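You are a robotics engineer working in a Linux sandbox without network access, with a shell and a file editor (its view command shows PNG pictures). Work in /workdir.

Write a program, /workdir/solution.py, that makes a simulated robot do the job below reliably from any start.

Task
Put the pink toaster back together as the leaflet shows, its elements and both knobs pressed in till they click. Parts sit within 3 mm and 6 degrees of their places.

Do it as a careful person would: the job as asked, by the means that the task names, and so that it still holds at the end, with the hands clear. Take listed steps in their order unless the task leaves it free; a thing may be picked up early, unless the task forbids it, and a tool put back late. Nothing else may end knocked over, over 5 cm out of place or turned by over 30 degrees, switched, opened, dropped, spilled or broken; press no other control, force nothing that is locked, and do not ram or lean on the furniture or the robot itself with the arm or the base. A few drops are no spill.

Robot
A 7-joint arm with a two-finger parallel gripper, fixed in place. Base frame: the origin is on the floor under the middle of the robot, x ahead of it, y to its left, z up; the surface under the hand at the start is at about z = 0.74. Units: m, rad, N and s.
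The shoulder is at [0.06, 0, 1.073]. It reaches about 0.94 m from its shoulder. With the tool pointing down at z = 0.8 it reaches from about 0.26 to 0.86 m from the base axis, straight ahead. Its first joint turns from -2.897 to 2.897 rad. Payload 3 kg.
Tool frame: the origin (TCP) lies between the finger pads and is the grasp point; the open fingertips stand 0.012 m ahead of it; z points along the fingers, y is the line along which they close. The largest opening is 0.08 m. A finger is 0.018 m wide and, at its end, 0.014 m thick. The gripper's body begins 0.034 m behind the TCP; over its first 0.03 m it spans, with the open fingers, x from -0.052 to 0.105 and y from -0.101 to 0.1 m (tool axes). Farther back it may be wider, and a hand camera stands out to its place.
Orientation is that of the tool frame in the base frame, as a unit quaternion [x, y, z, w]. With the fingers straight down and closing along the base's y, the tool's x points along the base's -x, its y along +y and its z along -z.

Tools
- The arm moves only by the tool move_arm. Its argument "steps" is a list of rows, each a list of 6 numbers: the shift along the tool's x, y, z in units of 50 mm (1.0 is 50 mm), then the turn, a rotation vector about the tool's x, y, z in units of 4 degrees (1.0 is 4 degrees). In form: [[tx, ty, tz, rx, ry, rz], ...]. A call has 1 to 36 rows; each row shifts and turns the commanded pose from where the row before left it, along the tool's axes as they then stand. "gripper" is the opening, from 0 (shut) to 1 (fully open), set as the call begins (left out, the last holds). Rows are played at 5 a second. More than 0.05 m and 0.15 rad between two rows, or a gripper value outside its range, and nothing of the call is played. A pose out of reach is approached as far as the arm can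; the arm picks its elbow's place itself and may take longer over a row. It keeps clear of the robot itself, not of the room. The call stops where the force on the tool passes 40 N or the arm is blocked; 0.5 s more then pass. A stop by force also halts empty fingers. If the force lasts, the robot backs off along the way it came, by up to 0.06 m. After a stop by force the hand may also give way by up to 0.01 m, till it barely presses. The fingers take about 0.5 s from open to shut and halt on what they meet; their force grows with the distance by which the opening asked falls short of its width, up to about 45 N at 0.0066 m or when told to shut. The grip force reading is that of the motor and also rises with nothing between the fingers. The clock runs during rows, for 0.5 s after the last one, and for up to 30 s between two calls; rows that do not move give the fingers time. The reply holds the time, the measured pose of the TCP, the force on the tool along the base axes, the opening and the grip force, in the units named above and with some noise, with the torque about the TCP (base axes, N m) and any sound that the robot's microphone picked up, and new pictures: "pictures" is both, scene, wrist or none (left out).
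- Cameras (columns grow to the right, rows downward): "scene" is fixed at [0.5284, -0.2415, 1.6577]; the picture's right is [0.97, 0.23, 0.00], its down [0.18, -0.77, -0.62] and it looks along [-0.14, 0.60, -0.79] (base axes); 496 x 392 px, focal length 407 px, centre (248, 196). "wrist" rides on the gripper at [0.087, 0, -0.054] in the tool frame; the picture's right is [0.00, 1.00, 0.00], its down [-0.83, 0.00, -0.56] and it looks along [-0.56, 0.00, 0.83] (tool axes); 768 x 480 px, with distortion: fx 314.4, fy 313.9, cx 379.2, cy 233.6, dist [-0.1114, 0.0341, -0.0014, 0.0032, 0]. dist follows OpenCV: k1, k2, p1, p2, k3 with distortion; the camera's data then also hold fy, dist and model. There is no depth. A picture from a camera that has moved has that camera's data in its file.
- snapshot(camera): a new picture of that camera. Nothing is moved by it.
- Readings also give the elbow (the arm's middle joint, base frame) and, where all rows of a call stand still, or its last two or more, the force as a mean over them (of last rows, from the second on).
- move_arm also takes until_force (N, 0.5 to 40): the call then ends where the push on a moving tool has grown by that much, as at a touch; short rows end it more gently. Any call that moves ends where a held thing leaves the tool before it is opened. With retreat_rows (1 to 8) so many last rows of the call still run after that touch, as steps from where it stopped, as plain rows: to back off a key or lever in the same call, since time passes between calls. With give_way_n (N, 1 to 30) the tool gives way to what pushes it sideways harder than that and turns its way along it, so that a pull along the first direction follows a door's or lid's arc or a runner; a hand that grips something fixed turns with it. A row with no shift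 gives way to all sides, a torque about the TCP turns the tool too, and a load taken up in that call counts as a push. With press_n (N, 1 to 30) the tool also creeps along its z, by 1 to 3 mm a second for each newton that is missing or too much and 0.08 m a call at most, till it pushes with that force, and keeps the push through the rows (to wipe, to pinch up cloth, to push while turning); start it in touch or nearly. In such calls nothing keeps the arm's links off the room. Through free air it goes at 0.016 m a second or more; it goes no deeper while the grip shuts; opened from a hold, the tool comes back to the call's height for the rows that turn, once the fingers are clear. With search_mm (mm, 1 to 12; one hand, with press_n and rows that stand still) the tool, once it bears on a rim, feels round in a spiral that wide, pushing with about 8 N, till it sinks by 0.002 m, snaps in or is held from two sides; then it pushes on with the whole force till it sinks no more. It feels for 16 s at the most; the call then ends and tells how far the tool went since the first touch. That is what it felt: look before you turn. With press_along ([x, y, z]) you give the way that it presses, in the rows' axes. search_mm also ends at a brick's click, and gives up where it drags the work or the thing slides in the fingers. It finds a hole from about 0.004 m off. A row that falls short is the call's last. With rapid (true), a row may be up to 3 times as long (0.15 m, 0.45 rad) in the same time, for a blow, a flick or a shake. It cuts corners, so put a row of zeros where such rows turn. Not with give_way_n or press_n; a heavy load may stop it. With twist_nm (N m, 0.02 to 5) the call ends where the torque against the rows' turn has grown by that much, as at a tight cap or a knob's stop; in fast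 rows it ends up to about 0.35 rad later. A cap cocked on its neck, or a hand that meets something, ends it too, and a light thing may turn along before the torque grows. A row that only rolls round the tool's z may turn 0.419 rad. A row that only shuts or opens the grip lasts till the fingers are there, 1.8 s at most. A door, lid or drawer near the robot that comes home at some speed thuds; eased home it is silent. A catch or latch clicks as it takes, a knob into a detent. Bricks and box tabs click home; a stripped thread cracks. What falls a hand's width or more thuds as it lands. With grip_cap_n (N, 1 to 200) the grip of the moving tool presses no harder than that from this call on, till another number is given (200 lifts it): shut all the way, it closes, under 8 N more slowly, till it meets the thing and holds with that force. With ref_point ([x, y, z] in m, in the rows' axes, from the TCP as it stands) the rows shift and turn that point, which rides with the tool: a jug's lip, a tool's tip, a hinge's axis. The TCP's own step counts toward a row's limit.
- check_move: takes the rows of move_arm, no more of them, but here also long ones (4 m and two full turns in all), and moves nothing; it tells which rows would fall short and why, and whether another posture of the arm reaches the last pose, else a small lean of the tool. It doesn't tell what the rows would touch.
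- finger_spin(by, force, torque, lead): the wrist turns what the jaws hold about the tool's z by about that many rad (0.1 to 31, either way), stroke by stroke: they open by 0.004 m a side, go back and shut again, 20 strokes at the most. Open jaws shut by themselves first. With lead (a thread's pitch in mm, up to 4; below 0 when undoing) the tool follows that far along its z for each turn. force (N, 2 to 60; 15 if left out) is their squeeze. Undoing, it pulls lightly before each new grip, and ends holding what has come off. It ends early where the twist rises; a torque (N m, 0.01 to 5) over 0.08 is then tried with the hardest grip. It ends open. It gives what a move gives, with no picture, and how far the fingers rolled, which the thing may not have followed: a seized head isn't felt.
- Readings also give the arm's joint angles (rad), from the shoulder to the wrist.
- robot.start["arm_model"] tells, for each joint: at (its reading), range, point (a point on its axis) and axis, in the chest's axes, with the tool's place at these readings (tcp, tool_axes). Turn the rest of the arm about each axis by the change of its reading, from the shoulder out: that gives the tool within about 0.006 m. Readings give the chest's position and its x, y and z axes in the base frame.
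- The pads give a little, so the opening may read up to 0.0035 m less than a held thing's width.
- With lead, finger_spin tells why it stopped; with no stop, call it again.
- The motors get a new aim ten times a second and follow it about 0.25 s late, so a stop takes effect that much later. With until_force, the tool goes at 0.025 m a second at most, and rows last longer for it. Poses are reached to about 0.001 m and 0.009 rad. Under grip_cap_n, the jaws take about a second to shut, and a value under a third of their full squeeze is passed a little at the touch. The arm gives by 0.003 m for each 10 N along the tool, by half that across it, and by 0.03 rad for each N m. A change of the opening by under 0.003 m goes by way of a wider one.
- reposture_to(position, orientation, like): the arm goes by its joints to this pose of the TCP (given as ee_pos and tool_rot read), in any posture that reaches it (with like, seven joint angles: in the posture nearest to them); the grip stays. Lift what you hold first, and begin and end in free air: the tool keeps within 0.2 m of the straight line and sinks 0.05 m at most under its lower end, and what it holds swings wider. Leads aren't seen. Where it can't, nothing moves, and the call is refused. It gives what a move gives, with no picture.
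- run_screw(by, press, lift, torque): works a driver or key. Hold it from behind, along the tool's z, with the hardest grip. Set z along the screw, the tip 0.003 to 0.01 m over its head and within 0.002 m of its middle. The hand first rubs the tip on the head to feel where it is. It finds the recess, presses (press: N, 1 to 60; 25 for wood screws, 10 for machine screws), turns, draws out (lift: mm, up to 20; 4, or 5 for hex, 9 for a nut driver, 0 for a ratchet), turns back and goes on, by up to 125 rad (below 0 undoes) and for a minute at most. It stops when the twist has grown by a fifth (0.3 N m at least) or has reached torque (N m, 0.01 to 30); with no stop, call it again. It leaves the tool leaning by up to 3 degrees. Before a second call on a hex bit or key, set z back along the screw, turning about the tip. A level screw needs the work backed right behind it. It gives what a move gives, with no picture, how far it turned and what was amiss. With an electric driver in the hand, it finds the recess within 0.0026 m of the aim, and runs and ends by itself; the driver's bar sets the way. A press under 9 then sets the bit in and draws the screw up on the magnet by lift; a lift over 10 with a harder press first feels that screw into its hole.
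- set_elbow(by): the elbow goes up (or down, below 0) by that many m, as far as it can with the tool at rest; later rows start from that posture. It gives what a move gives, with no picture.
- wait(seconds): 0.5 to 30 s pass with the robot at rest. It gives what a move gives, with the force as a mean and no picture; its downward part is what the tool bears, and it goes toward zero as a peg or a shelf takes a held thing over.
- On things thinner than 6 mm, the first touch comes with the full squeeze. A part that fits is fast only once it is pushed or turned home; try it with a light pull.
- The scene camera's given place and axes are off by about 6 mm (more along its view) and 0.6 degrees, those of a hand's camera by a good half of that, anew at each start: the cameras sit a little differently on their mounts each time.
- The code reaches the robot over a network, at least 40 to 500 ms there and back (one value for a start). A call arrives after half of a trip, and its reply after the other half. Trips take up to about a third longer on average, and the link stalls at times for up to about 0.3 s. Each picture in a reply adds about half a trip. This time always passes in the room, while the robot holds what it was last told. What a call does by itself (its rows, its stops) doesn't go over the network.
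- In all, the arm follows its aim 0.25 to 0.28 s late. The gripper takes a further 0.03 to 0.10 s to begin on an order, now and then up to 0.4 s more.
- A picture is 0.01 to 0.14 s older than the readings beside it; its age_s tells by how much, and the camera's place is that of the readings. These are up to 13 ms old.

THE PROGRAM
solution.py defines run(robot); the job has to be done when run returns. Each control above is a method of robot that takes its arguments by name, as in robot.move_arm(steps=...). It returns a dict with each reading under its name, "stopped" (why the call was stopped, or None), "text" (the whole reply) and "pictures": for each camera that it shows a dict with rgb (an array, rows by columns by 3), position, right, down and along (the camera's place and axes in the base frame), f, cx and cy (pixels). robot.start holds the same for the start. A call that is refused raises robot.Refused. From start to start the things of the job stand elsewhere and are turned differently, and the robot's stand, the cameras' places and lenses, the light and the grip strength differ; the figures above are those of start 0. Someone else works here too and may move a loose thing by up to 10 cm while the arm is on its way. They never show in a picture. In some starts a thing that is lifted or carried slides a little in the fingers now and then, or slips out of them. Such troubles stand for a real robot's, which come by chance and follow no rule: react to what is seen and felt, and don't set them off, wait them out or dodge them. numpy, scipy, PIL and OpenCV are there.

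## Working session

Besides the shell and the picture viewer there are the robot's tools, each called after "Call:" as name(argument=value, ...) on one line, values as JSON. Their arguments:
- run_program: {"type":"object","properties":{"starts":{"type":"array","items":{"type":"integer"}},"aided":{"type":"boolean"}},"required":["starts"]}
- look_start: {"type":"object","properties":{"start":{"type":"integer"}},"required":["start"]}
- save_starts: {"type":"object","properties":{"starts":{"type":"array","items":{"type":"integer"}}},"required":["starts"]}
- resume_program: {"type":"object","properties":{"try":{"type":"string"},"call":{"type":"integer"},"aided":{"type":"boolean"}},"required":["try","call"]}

Start 0 reads:
time_s: 0.0
ee_pos: [0.1398, 0.4891, 1.0463]
tool_rot: [0.0, 1.0, 0.0, 0.0]
contact_force: [0.2, 0.2, -0.6]
torque: [0.01, 0.0, 0.02]
gripper_width: 0.0801
grip_force: 0.0
joint angles: [1.347, -0.126, 0.061, 2.283, 0.009, 0.986, 1.401]
elbow: [0.0642, 0.0412, 1.3973]
chest position: [0.0, -0.0, 1.0729]
chest axes: [[1.0, -0.0002, 0.0], [0.0002, 1.0, 0.0], [0.0, 0.0, 1.0]]
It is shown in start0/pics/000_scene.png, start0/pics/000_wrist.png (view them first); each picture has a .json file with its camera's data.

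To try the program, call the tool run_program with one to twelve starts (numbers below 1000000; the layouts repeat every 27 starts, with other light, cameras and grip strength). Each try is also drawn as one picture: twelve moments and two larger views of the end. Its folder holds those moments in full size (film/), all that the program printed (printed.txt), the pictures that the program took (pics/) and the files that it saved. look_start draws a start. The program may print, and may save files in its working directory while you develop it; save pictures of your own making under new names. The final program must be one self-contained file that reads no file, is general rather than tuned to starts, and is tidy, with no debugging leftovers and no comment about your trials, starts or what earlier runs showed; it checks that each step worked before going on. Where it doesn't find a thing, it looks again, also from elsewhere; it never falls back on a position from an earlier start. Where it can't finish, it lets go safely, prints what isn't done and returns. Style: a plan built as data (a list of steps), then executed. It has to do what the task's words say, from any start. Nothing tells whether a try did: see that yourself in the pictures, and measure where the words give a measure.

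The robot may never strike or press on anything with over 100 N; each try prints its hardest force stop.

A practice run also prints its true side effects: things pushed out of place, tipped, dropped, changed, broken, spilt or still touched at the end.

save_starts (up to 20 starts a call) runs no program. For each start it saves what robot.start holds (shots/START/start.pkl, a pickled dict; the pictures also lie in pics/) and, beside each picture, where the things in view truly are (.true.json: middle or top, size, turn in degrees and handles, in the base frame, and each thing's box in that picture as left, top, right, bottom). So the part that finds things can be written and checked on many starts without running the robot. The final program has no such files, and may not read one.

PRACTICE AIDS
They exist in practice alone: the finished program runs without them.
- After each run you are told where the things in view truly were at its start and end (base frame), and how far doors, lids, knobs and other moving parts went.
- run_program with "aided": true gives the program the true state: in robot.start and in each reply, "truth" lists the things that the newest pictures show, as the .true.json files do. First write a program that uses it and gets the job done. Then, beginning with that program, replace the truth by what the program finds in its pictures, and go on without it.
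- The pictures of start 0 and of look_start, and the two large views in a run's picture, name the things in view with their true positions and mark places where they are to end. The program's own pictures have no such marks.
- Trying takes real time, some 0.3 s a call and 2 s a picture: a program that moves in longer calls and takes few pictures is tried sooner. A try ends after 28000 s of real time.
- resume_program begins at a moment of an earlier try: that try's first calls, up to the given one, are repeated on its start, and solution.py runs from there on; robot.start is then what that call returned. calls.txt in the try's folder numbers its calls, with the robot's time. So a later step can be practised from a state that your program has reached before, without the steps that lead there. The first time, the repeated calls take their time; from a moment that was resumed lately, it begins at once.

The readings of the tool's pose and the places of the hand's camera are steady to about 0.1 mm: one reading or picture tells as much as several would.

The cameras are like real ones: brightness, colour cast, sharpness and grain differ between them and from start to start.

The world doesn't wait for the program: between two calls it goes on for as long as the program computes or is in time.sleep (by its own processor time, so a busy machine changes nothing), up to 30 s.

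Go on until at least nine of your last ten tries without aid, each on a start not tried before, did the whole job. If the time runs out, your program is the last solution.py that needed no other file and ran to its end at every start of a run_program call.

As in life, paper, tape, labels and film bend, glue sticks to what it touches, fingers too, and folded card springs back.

```bash
cd /workdir; ls -laR . | head -50; cat start0/pics/*.json; nproc; free -g; python3 -c "import cv2, scipy, numpy; print(cv2.__version__, scipy.__version__, numpy.__version__)"; pip list 2>/dev/null
```

```text
.:
total 16
drwxr-xr-x  4 agent agent 4096 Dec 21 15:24 .
drwxr-xr-x 22 root  root  4096 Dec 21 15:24 ..
drwxr-xr-x  2 agent agent 4096 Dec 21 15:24 pics
drwxr-xr-x  3 agent agent 4096 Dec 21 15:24 start0

./pics:
total 8
drwxr-xr-x 2 agent agent 4096 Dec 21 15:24 .
drwxr-xr-x 4 agent agent 4096 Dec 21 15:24 ..

./start0:
total 12
drwxr-xr-x 3 agent agent 4096 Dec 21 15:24 .
drwxr-xr-x 4 agent agent 4096 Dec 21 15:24 ..
drwxr-xr-x 2 agent agent 4096 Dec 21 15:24 pics

./start0/pics:
total 836
drwxr-xr-x 2 agent agent   4096 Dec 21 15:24 .
drwxr-xr-x 3 agent agent   4096 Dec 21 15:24 ..
-rw-r--r-- 1 agent agent    198 Jan  1  1970 000_scene.json
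-rw-r--r-- 1 agent agent 330406 Jan  1  1970 000_scene.png
-rw-r--r-- 1 agent agent    275 Jan  1  1970 000_wrist.json
-rw-r--r-- 1 agent agent 507555 Jan  1  1970 000_wrist.png
{"position": [0.5284, -0.2415, 1.6577], "right": [0.9727, 0.2322, 0.0], "down": [0.1826, -0.7651, -0.6174], "along": [-0.1434, 0.6006, -0.7866], "f": 407.4, "cx": 248.0, "cy": 196.0, "age_s": 0.084}{"position": [0.0537, 0.4891, 1.0997], "right": [0.0001, 1.0, -0.0028], "down": [0.8266, 0.0015, 0.5627], "along": [0.5627, -0.0024, -0.8266], "f": 314.4, "cx": 379.2, "cy": 233.6, "fy": 313.9, "dist": [-0.1114, 0.0341, -0.0014, 0.0032, 0], "model": "radial", "age_s": 0.024}2
               total        used        free      shared  buff/cache   available
Mem:               3           0           3           0           0           3
Swap:              0           0           0
4.12.0 1.16.1 2.3.5
```

View /workdir/start0/pics/000_scene.png

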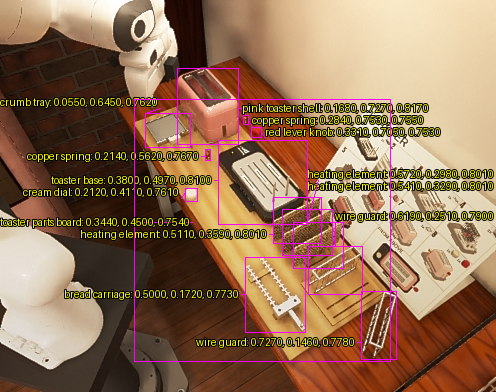

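View /workdir/start0/pics/000_wrist.png

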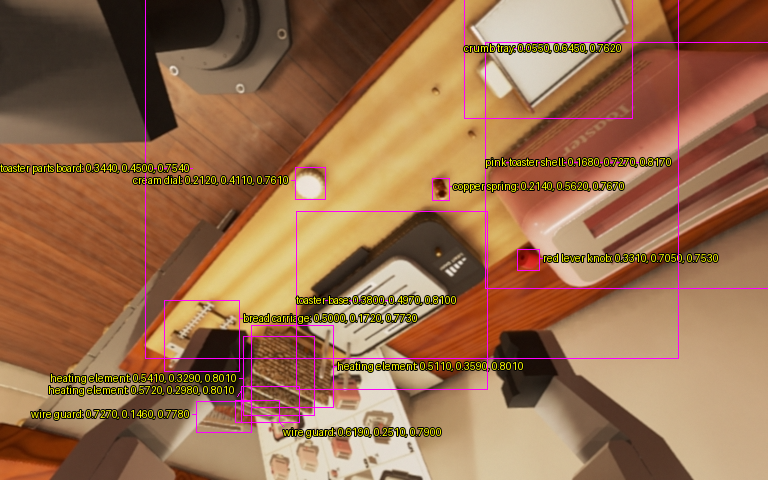

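Call:
save_starts(starts=[0,1,2,3,4,5,6,7,8,9,10,11,12,13,14,15,16,17,18,19])

```text
shots/0: start.pkl, pics/000_scene.true.json, pics/000_wrist.true.json
shots/1: start.pkl, pics/000_scene.true.json, pics/000_wrist.true.json
shots/2: start.pkl, pics/000_scene.true.json, pics/000_wrist.true.json
shots/3: start.pkl, pics/000_scene.true.json, pics/000_wrist.true.json
shots/4: start.pkl, pics/000_scene.true.json, pics/000_wrist.true.json
shots/5: start.pkl, pics/000_scene.true.json, pics/000_wrist.true.json
shots/6: start.pkl, pics/000_scene.true.json, pics/000_wrist.true.json
shots/7: start.pkl, pics/000_scene.true.json, pics/000_wrist.true.json
shots/8: start.pkl, pics/000_scene.true.json, pics/000_wrist.true.json
shots/9: start.pkl, pics/000_scene.true.json, pics/000_wrist.true.json
shots/10: start.pkl, pics/000_scene.true.json, pics/000_wrist.true.json
shots/11: start.pkl, pics/000_scene.true.json, pics/000_wrist.true.json
shots/12: start.pkl, pics/000_scene.true.json, pics/000_wrist.true.json
shots/13: start.pkl, pics/000_scene.true.json, pics/000_wrist.true.json
shots/14: start.pkl, pics/000_scene.true.json, pics/000_wrist.true.json
shots/15: start.pkl, pics/000_scene.true.json, pics/000_wrist.true.json
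shots/16: start.pkl, pics/000_scene.true.json, pics/000_wrist.true.json
shots/17: start.pkl, pics/000_scene.true.json, pics/000_wrist.true.json
shots/18: start.pkl, pics/000_scene.true.json, pics/000_wrist.true.json
shots/19: start.pkl, pics/000_scene.true.json, pics/000_wrist.true.json
```

Call:
save_starts(starts=[20,21,22,23,24,25,26])

```text
shots/20: start.pkl, pics/000_scene.true.json, pics/000_wrist.true.json
shots/21: start.pkl, pics/000_scene.true.json, pics/000_wrist.true.json
shots/22: start.pkl, pics/000_scene.true.json, pics/000_wrist.true.json
shots/23: start.pkl, pics/000_scene.true.json, pics/000_wrist.true.json
shots/24: start.pkl, pics/000_scene.true.json, pics/000_wrist.true.json
shots/25: start.pkl, pics/000_scene.true.json, pics/000_wrist.true.json
shots/26: start.pkl, pics/000_scene.true.json, pics/000_wrist.true.json
```

```bash
cd /workdir; ls shots/0/pics; cat shots/0/pics/000_scene.true.json; echo; python3 -c "
import pickle
d=pickle.load(open('shots/0/start.pkl','rb'))
for k,v in d.items():
    if k=='pictures':
        for c,p in v.items(): print(c,{a:(b.shape if a=='rgb' else b) for a,b in p.items()})
    else: print(k,repr(v))
"
```

```text
000_scene.json
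000_scene.png
000_scene.true.json
000_wrist.json
000_wrist.png
000_wrist.true.json
{"time_s": 0.0, "things": [{"name": "copper spring", "centre": [0.284, 0.753, 0.755], "size": [0.015, 0.015, 0.03], "yaw": 110.0, "tilt": 0, "foot_top_z": [0.74, 0.77], "box": [243, 115, 248, 124]}, {"name": "copper spring", "centre": [0.214, 0.562, 0.767], "size": [0.015, 0.015, 0.03], "yaw": 152.0, "tilt": 0, "foot_top_z": [0.752, 0.782], "box": [205, 149, 210, 160]}, {"name": "bread carriage", "centre": [0.5, 0.172, 0.773], "size": [0.2, 0.062, 0.026], "yaw": -45.0, "tilt": 0, "foot_top_z": [0.76, 0.786], "box": [245, 257, 305, 332]}, {"name": "wire guard", "centre": [0.619, 0.251, 0.79], "size": [0.124, 0.027, 0.076], "yaw": 45.0, "tilt": 0, "foot_top_z": [0.752, 0.828], "box": [308, 246, 362, 294]}, {"name": "wire guard", "centre": [0.727, 0.146, 0.778], "size": [0.124, 0.027, 0.076], "yaw": 78.0, "tilt": 0, "foot_top_z": [0.74, 0.816], "box": [361, 291, 396, 359]}, {"name": "pink toaster shell", "centre": [0.168, 0.727, 0.817], "size": [0.21, 0.115, 0.13], "yaw": -45.0, "tilt": 0, "foot_top_z": [0.752, 0.882], "box": [177, 68, 238, 144]}, {"name": "crumb tray", "centre": [0.055, 0.645, 0.762], "size": [0.108, 0.13, 0.02], "yaw": 45.0, "tilt": 0, "foot_top_z": [0.752, 0.772], "box": [145, 113, 190, 147]}, {"name": "heating element", "centre": [0.511, 0.359, 0.801], "size": [0.14, 0.003, 0.099], "yaw": 45.0, "tilt": 3, "foot_top_z": [0.752, 0.851], "box": [273, 197, 321, 243]}, {"name": "heating element", "centre": [0.541, 0.329, 0.801], "size": [0.14, 0.003, 0.099], "yaw": 45.0, "tilt": 3, "foot_top_z": [0.752, 0.851], "box": [282, 209, 332, 255]}, {"name": "heating element", "centre": [0.572, 0.298, 0.801], "size": [0.14, 0.003, 0.099], "yaw": 45.0, "tilt": 3, "foot_top_z": [0.752, 0.851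], "box": [293, 222, 343, 268]}, {"name": "red lever knob", "centre": [0.331, 0.705, 0.753], "size": [0.026, 0.026, 0.02], "yaw": -19.0, "tilt": 90, "foot_top_z": [0.735, 0.771], "box": [251, 127, 261, 137]}, {"name": "cream dial", "centre": [0.212, 0.411, 0.761], "size": [0.034, 0.034, 0.018], "yaw": 27.0, "tilt": 0, "foot_top_z": [0.752, 0.77], "box": [185, 188, 197, 201]}, {"name": "toaster base", "centre": [0.38, 0.497, 0.81], "size": [0.275, 0.146, 0.116], "yaw": -45.0, "tilt": 0, "foot_top_z": [0.752, 0.868], "box": [218, 140, 307, 224]}, {"name": "toaster parts board", "centre": [0.344, 0.45, 0.754], "size": [0.88, 0.29, 0.028], "yaw": -45.0, "tilt": 0, "foot_top_z": [0.74, 0.768], "box": [134, 99, 390, 361]}]}
stopped None
text 'time_s: 0.0\nee_pos: [0.1398, 0.4891, 1.0463]\ntool_rot: [0.0, 1.0, 0.0, 0.0]\ncontact_force: [0.2, 0.2, -0.6]\ntorque: [0.01, 0.0, 0.02]\ngripper_width: 0.0801\ngrip_force: 0.0\njoint angles: [1.347, -0.126, 0.061, 2.283, 0.009, 0.986, 1.401]\nelbow: [0.0642, 0.0412, 1.3973]\nchest position: [0.0, -0.0, 1.0729]\nchest axes: [[1.0, -0.0002, 0.0], [0.0002, 1.0, 0.0], [0.0, 0.0, 1.0]]'
time_s 0.0
ee_pos [0.1398, 0.4891, 1.0463]
tool_rot [0.0, 1.0, 0.0, 0.0]
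contact_force [0.2, 0.2, -0.6]
torque [0.01, 0.0, 0.02]
gripper_width 0.0801
grip_force 0.0
joint angles [1.347, -0.126, 0.061, 2.283, 0.009, 0.986, 1.401]
elbow [0.0642, 0.0412, 1.3973]
chest position [0.0, -0.0, 1.0729]
chest axes [[1.0, -0.0002, 0.0], [0.0002, 1.0, 0.0], [0.0, 0.0, 1.0]]
scene {'position': array([ 0.5284, -0.2415,  1.6577]), 'right': array([0.9727, 0.2322, 0.    ]), 'down': array([ 0.1826, -0.7651, -0.6174]), 'along': array([-0.1434,  0.6006, -0.7866]), 'f': 407.4, 'cx': 248.0, 'cy': 196.0, 'age_s': 0.084, 'rgb': (392, 496, 3)}
wrist {'position': array([0.0537, 0.4891, 1.0997]), 'right': array([ 1.0e-04,  1.0e+00, -2.8e-03]), 'down': array([0.8266, 0.0015, 0.5627]), 'along': array([ 0.5627, -0.0024, -0.8266]), 'f': 314.4, 'cx': 379.2, 'cy': 233.6, 'fy': 313.9, 'dist': array([-0.1114,  0.0341, -0.0014,  0.0032,  0.    ]), 'model': 'radial', 'age_s': 0.024, 'rgb': (480, 768, 3)}
arm_model {'at': [1.34687, -0.12654, 0.06091, 2.28289, 0.00925, 0.98541, 1.40237], 'range': [[-2.86234, 2.86234], [-1.72788, 1.72788], [-2.86234, 2.86234], [0.10472, 3.03687], [-2.86234, 2.86234], [-0.57596, 3.12414], [-3.64774, 2.07694]], 'point': [[0.06, 0.0, 0.0], [0.06, 0.0, 0.0], [0.0511, -0.0389, 0.3135], [0.0644, 0.0419, 0.3239], [0.125, 0.4024, 0.1803], [0.125, 0.4024, 0.1803], [0.1397, 0.4891, 0.0733]], 'axis': [[0.0, 0.0, 1.0], [-0.9751, 0.222, 0.0], [-0.028, -0.123, 0.992], [-0.9866, 0.1627, -0.0077], [0.1398, 0.8215, -0.5528], [-0.9858, 0.1677, 0.0], [0.0, -0.0003, -1.0]], 'slides': [False, False, False, False, False, False, False], 'tcp': [0.1397, 0.4891, -0.0267], 'tool_axes': [[-1.0, 0.0, 0.0], [0.0, 1.0, -0.0003], [0.0, -0.0003, -1.0]]}
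```

```bash
cd /workdir; mkdir -p v; python3 -c "
from PIL import Image
im=Image.open('shots/0/pics/000_scene.png'); im.resize((im.width*3,im.height*3),Image.LANCZOS).save('v/a.png')
W,H=496,392
for k in range(3):
    m=Image.new('RGB',(W*3,H*3))
    for i in range(9):
        m.paste(Image.open(f'shots/{k*9+i}/pics/000_scene.png').resize((W,H)),((i%3)*W,(i//3)*H))
    m.save(f'v/m{k}.png')
"
```

```text
(no output)
```

View /workdir/v/a.png

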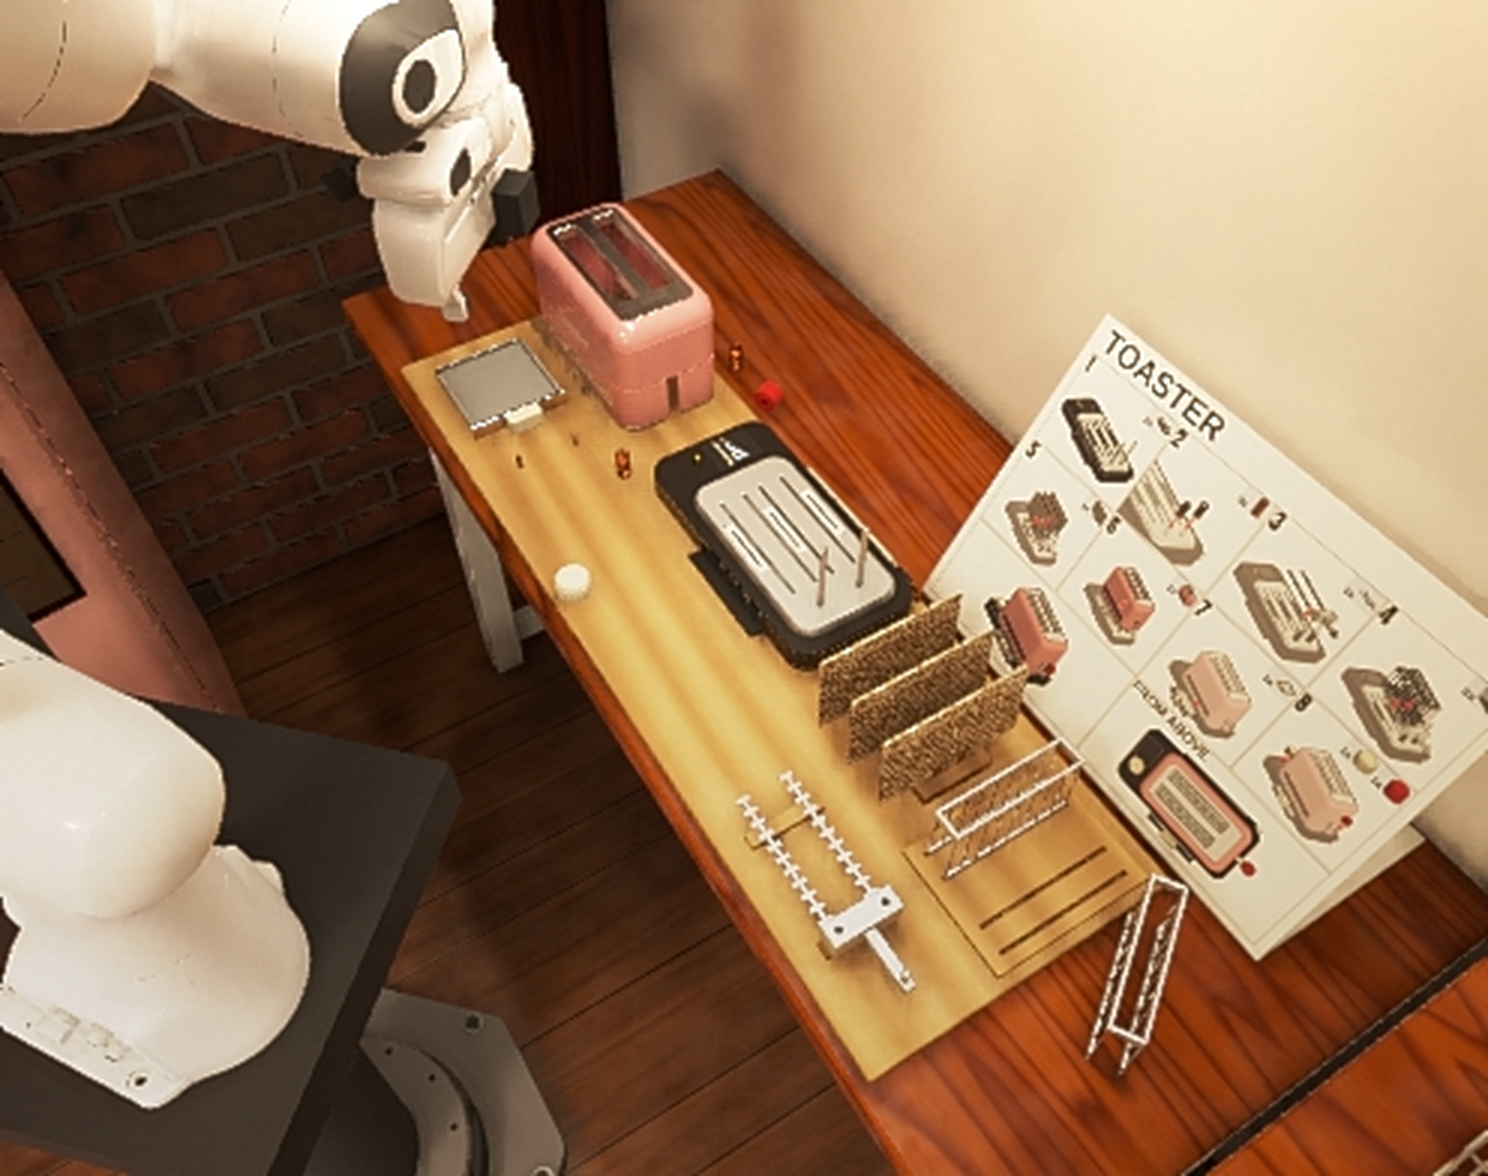

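View /workdir/v/m0.png

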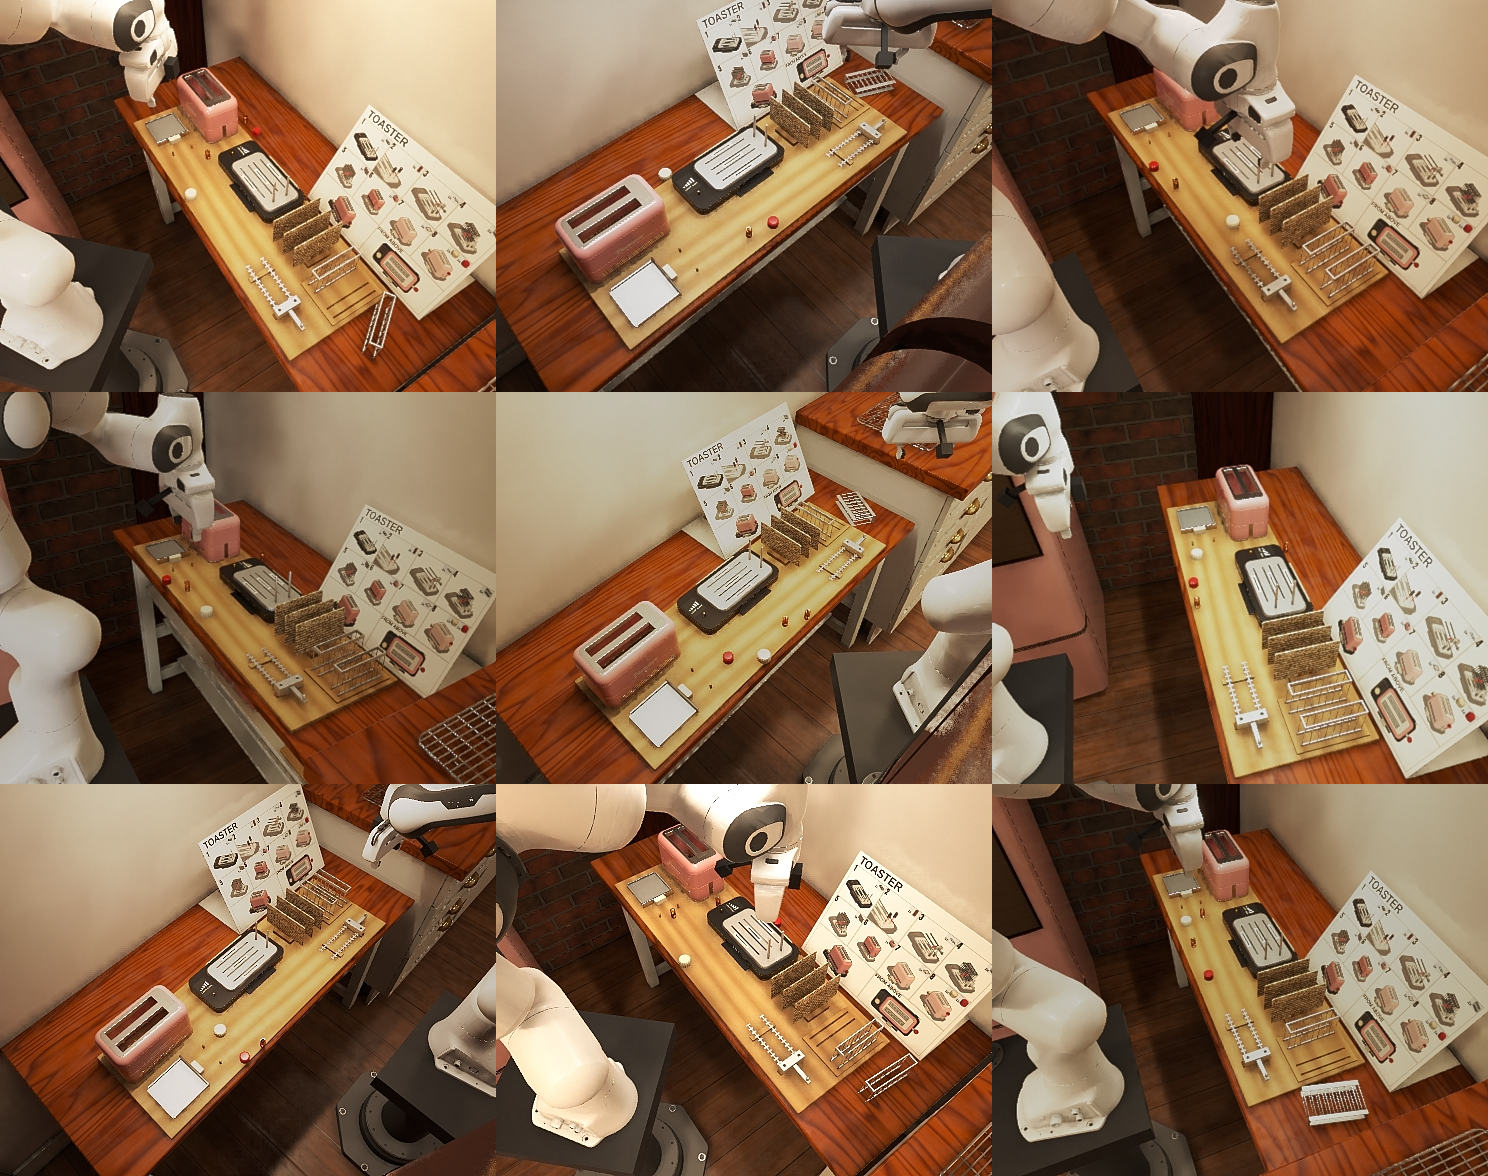

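```bash
cd /workdir; cat > tab.py <<'E'
import json,numpy as np,pickle,sys
for s in range(27):
    T={}
    th=json.load(open(f'shots/{s}/pics/000_scene.true.json'))['things']
    tw=json.load(open(f'shots/{s}/pics/000_wrist.true.json'))['things']
    for t in tw:
        if not any(u['name']==t['name'] and u['centre']==t['centre'] for u in th): th.append(t)
    b=[t for t in th if 'board' in t['name']][0]
    a=np.radians(b['yaw']);R=np.array([[np.cos(a),np.sin(a)],[-np.sin(a),np.cos(a)]])
    d=pickle.load(open(f'shots/{s}/start.pkl','rb'))
    print(s,'board',b['centre'],b['yaw'],b['size'],'robot',(R@-np.array(b['centre'][:2])).round(3),'chest',d['chest position'],'ee',d['ee_pos'])
    for t in sorted(th,key=lambda t:t['name']):
        if t is b: continue
        p=R@(np.array(t['centre'][:2])-b['centre'][:2])
        if len(sys.argv)>1 and not any(k in t['name'] for k in sys.argv[1:]): continue
        print('   %-20s %6.0f %6.0f %5.0f yaw %5.0f tilt %3d'%(t['name'],p[0]*1e3,p[1]*1e3,(t['centre'][2]-b['foot_top_z'][0])*1e3,(t['yaw']-b['yaw']+180)%360-180,t['tilt']))
E
python3 tab.py | head -60; python3 tab.py spring knob dial guard | awk '{printf "%s%s", ($2=="board"?"\n":" |"), ($2=="board"?$0"\n":substr($0,4))}' | sed 's/  */ /g; s/copper spring/SP/g; s/cream dial/DI/g; s/red lever knob/KN/g; s/wire guard/GU/g; s/yaw/y/g; s/tilt/t/g'
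```

```text
0 board [0.344, 0.45, 0.754] -45.0 [0.88, 0.29, 0.028] robot [ 0.075 -0.561] chest [0.0, -0.0, 1.0729] ee [0.1398, 0.4891, 1.0463]
   bread carriage          307    -86    33 yaw     0 tilt   0
   copper spring          -257    172    15 yaw   155 tilt   0
   copper spring          -171    -13    27 yaw  -163 tilt   0
   cream dial              -66   -121    21 yaw    72 tilt   0
   crumb tray             -342    -66    22 yaw    90 tilt   0
   heating element         182     54    61 yaw    90 tilt   3
   heating element         225     54    61 yaw    90 tilt   3
   heating element         269     54    61 yaw    90 tilt   3
   pink toaster shell     -320     71    77 yaw     0 tilt   0
   red lever knob         -190    171    13 yaw    26 tilt  90
   toaster base             -8     59    70 yaw     0 tilt   0
   wire guard              335     54    50 yaw    90 tilt   0
   wire guard              486     56    38 yaw   123 tilt   0
1 board [0.274, 0.521, 0.754] -45.0 [0.88, 0.29, 0.028] robot [ 0.175 -0.562] chest [0.0001, 0.0001, 1.0729] ee [0.3699, 0.2928, 1.0793]
   bread carriage          307    -88    33 yaw     0 tilt   0
   copper spring           -93   -105    27 yaw  -155 tilt   0
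   cream dial             -134    163     9 yaw    81 tilt   0
   crumb tray             -342    -66    22 yaw    90 tilt   0
   heating element         182     53    61 yaw    90 tilt   3
   heating element         225     52    61 yaw    90 tilt   3
   heating element         268     53    61 yaw    90 tilt   3
   pink toaster shell     -320     71    77 yaw     0 tilt   0
   red lever knob          -31   -119    22 yaw  -136 tilt   0
   toaster base             -8     57    70 yaw     0 tilt   0
   toaster leaflet         310    252   133 yaw     0 tilt   0
   wire guard              334     53    50 yaw    90 tilt   0
   wire guard              511     48    13 yaw   -23 tilt  90
2 board [0.562, 0.225, 0.754] -90.0 [0.88, 0.29, 0.028] robot [ 0.225 -0.562] chest [-0.0, -0.0, 1.0732] ee [0.516, 0.0466, 1.0031]
   bread carriage          307    -87    33 yaw     0 tilt   0
   copper spring          -166     52    27 yaw   177 tilt   0
   copper spring           -38   -117    27 yaw   128 tilt   0
   cream dial              143    -63    21 yaw   164 tilt   0
   crumb tray             -342    -67    22 yaw    90 tilt   0
   heating element         182     53    61 yaw    90 tilt   3
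   heating element         225     53    61 yaw    90 tilt   3
   heating element         268     53    61 yaw    90 tilt   3
   pink toaster shell     -320     71    77 yaw     0 tilt   0
   red lever knob         -133   -133    22 yaw   -82 tilt   0
   toaster base             -8     58    70 yaw     0 tilt   0
   toaster leaflet         310    253   133 yaw     0 tilt   0
   wire guard              335     53    50 yaw    90 tilt   0
   wire guard              405     53    50 yaw    90 tilt   0
3 board [0.612, 0.275, 0.754] -90.0 [0.88, 0.29, 0.028] robot [ 0.275 -0.612] chest [0.0001, -0.0001, 1.073] ee [0.4439, 0.2341, 1.0382]
   bread carriage          307    -87    33 yaw     0 tilt   0
   copper spring          -167    169    15 yaw  -152 tilt   0
   copper spring          -122   -105    27 yaw   153 tilt   0
   cream dial                4   -111    21 yaw   -29 tilt   0
   crumb tray             -342    -67    22 yaw    90 tilt   0
   heating element         182     53    61 yaw    90 tilt   3
   heating element         225     53    61 yaw    90 tilt   3
   heating element         268     53    61 yaw    90 tilt   3
   pink toaster shell     -320     71    77 yaw     0 tilt   0
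   red lever knob         -188   -138    22 yaw    78 tilt   0
   toaster base             -8     58    70 yaw     0 tilt   0
   wire guard              335     53    50 yaw    90 tilt   0
   wire guard              405     53    50 yaw    90 tilt   0

0 board [0.344, 0.45, 0.754] -45.0 [0.88, 0.29, 0.028] robot [ 0.075 -0.561] chest [0.0, -0.0, 1.0729] ee [0.1398, 0.4891, 1.0463]
 |SP -257 172 15 y 155 t 0 |SP -171 -13 27 y -163 t 0 |DI -66 -121 21 y 72 t 0 |KN -190 171 13 y 26 t 90 |GU 335 54 50 y 90 t 0 |GU 486 56 38 y 123 t 0
1 board [0.274, 0.521, 0.754] -45.0 [0.88, 0.29, 0.028] robot [ 0.175 -0.562] chest [0.0001, 0.0001, 1.0729] ee [0.3699, 0.2928, 1.0793]
 |SP -93 -105 27 y -155 t 0 |DI -134 163 9 y 81 t 0 |KN -31 -119 22 y -136 t 0 |GU 334 53 50 y 90 t 0 |GU 511 48 13 y -23 t 90
2 board [0.562, 0.225, 0.754] -90.0 [0.88, 0.29, 0.028] robot [ 0.225 -0.562] chest [-0.0, -0.0, 1.0732] ee [0.516, 0.0466, 1.0031]
 |SP -166 52 27 y 177 t 0 |SP -38 -117 27 y 128 t 0 |DI 143 -63 21 y 164 t 0 |KN -133 -133 22 y -82 t 0 |GU 335 53 50 y 90 t 0 |GU 405 53 50 y 90 t 0
3 board [0.612, 0.275, 0.754] -90.0 [0.88, 0.29, 0.028] robot [ 0.275 -0.612] chest [0.0001, -0.0001, 1.073] ee [0.4439, 0.2341, 1.0382]
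 |SP -167 169 15 y -152 t 0 |SP -122 -105 27 y 153 t 0 |DI 4 -111 21 y -29 t 0 |KN -188 -138 22 y 78 t 0 |GU 335 53 50 y 90 t 0 |GU 405 53 50 y 90 t 0Traceback (most recent call last):
  File "/workdir/tab.py", line 8, in <module>
    b=[t for t in th if 'board' in t['name']][0]
      ~~~~~~~~~~~~~~~~~~~~~~~~~~~~~~~~~~~~~~~^^^
IndexError: list index out of range
Traceback (most recent call last):
  File "/workdir/tab.py", line 8, in <module>
    b=[t for t in th if 'board' in t['name']][0]
      ~~~~~~~~~~~~~~~~~~~~~~~~~~~~~~~~~~~~~~~^^^
IndexError: list index out of range
```

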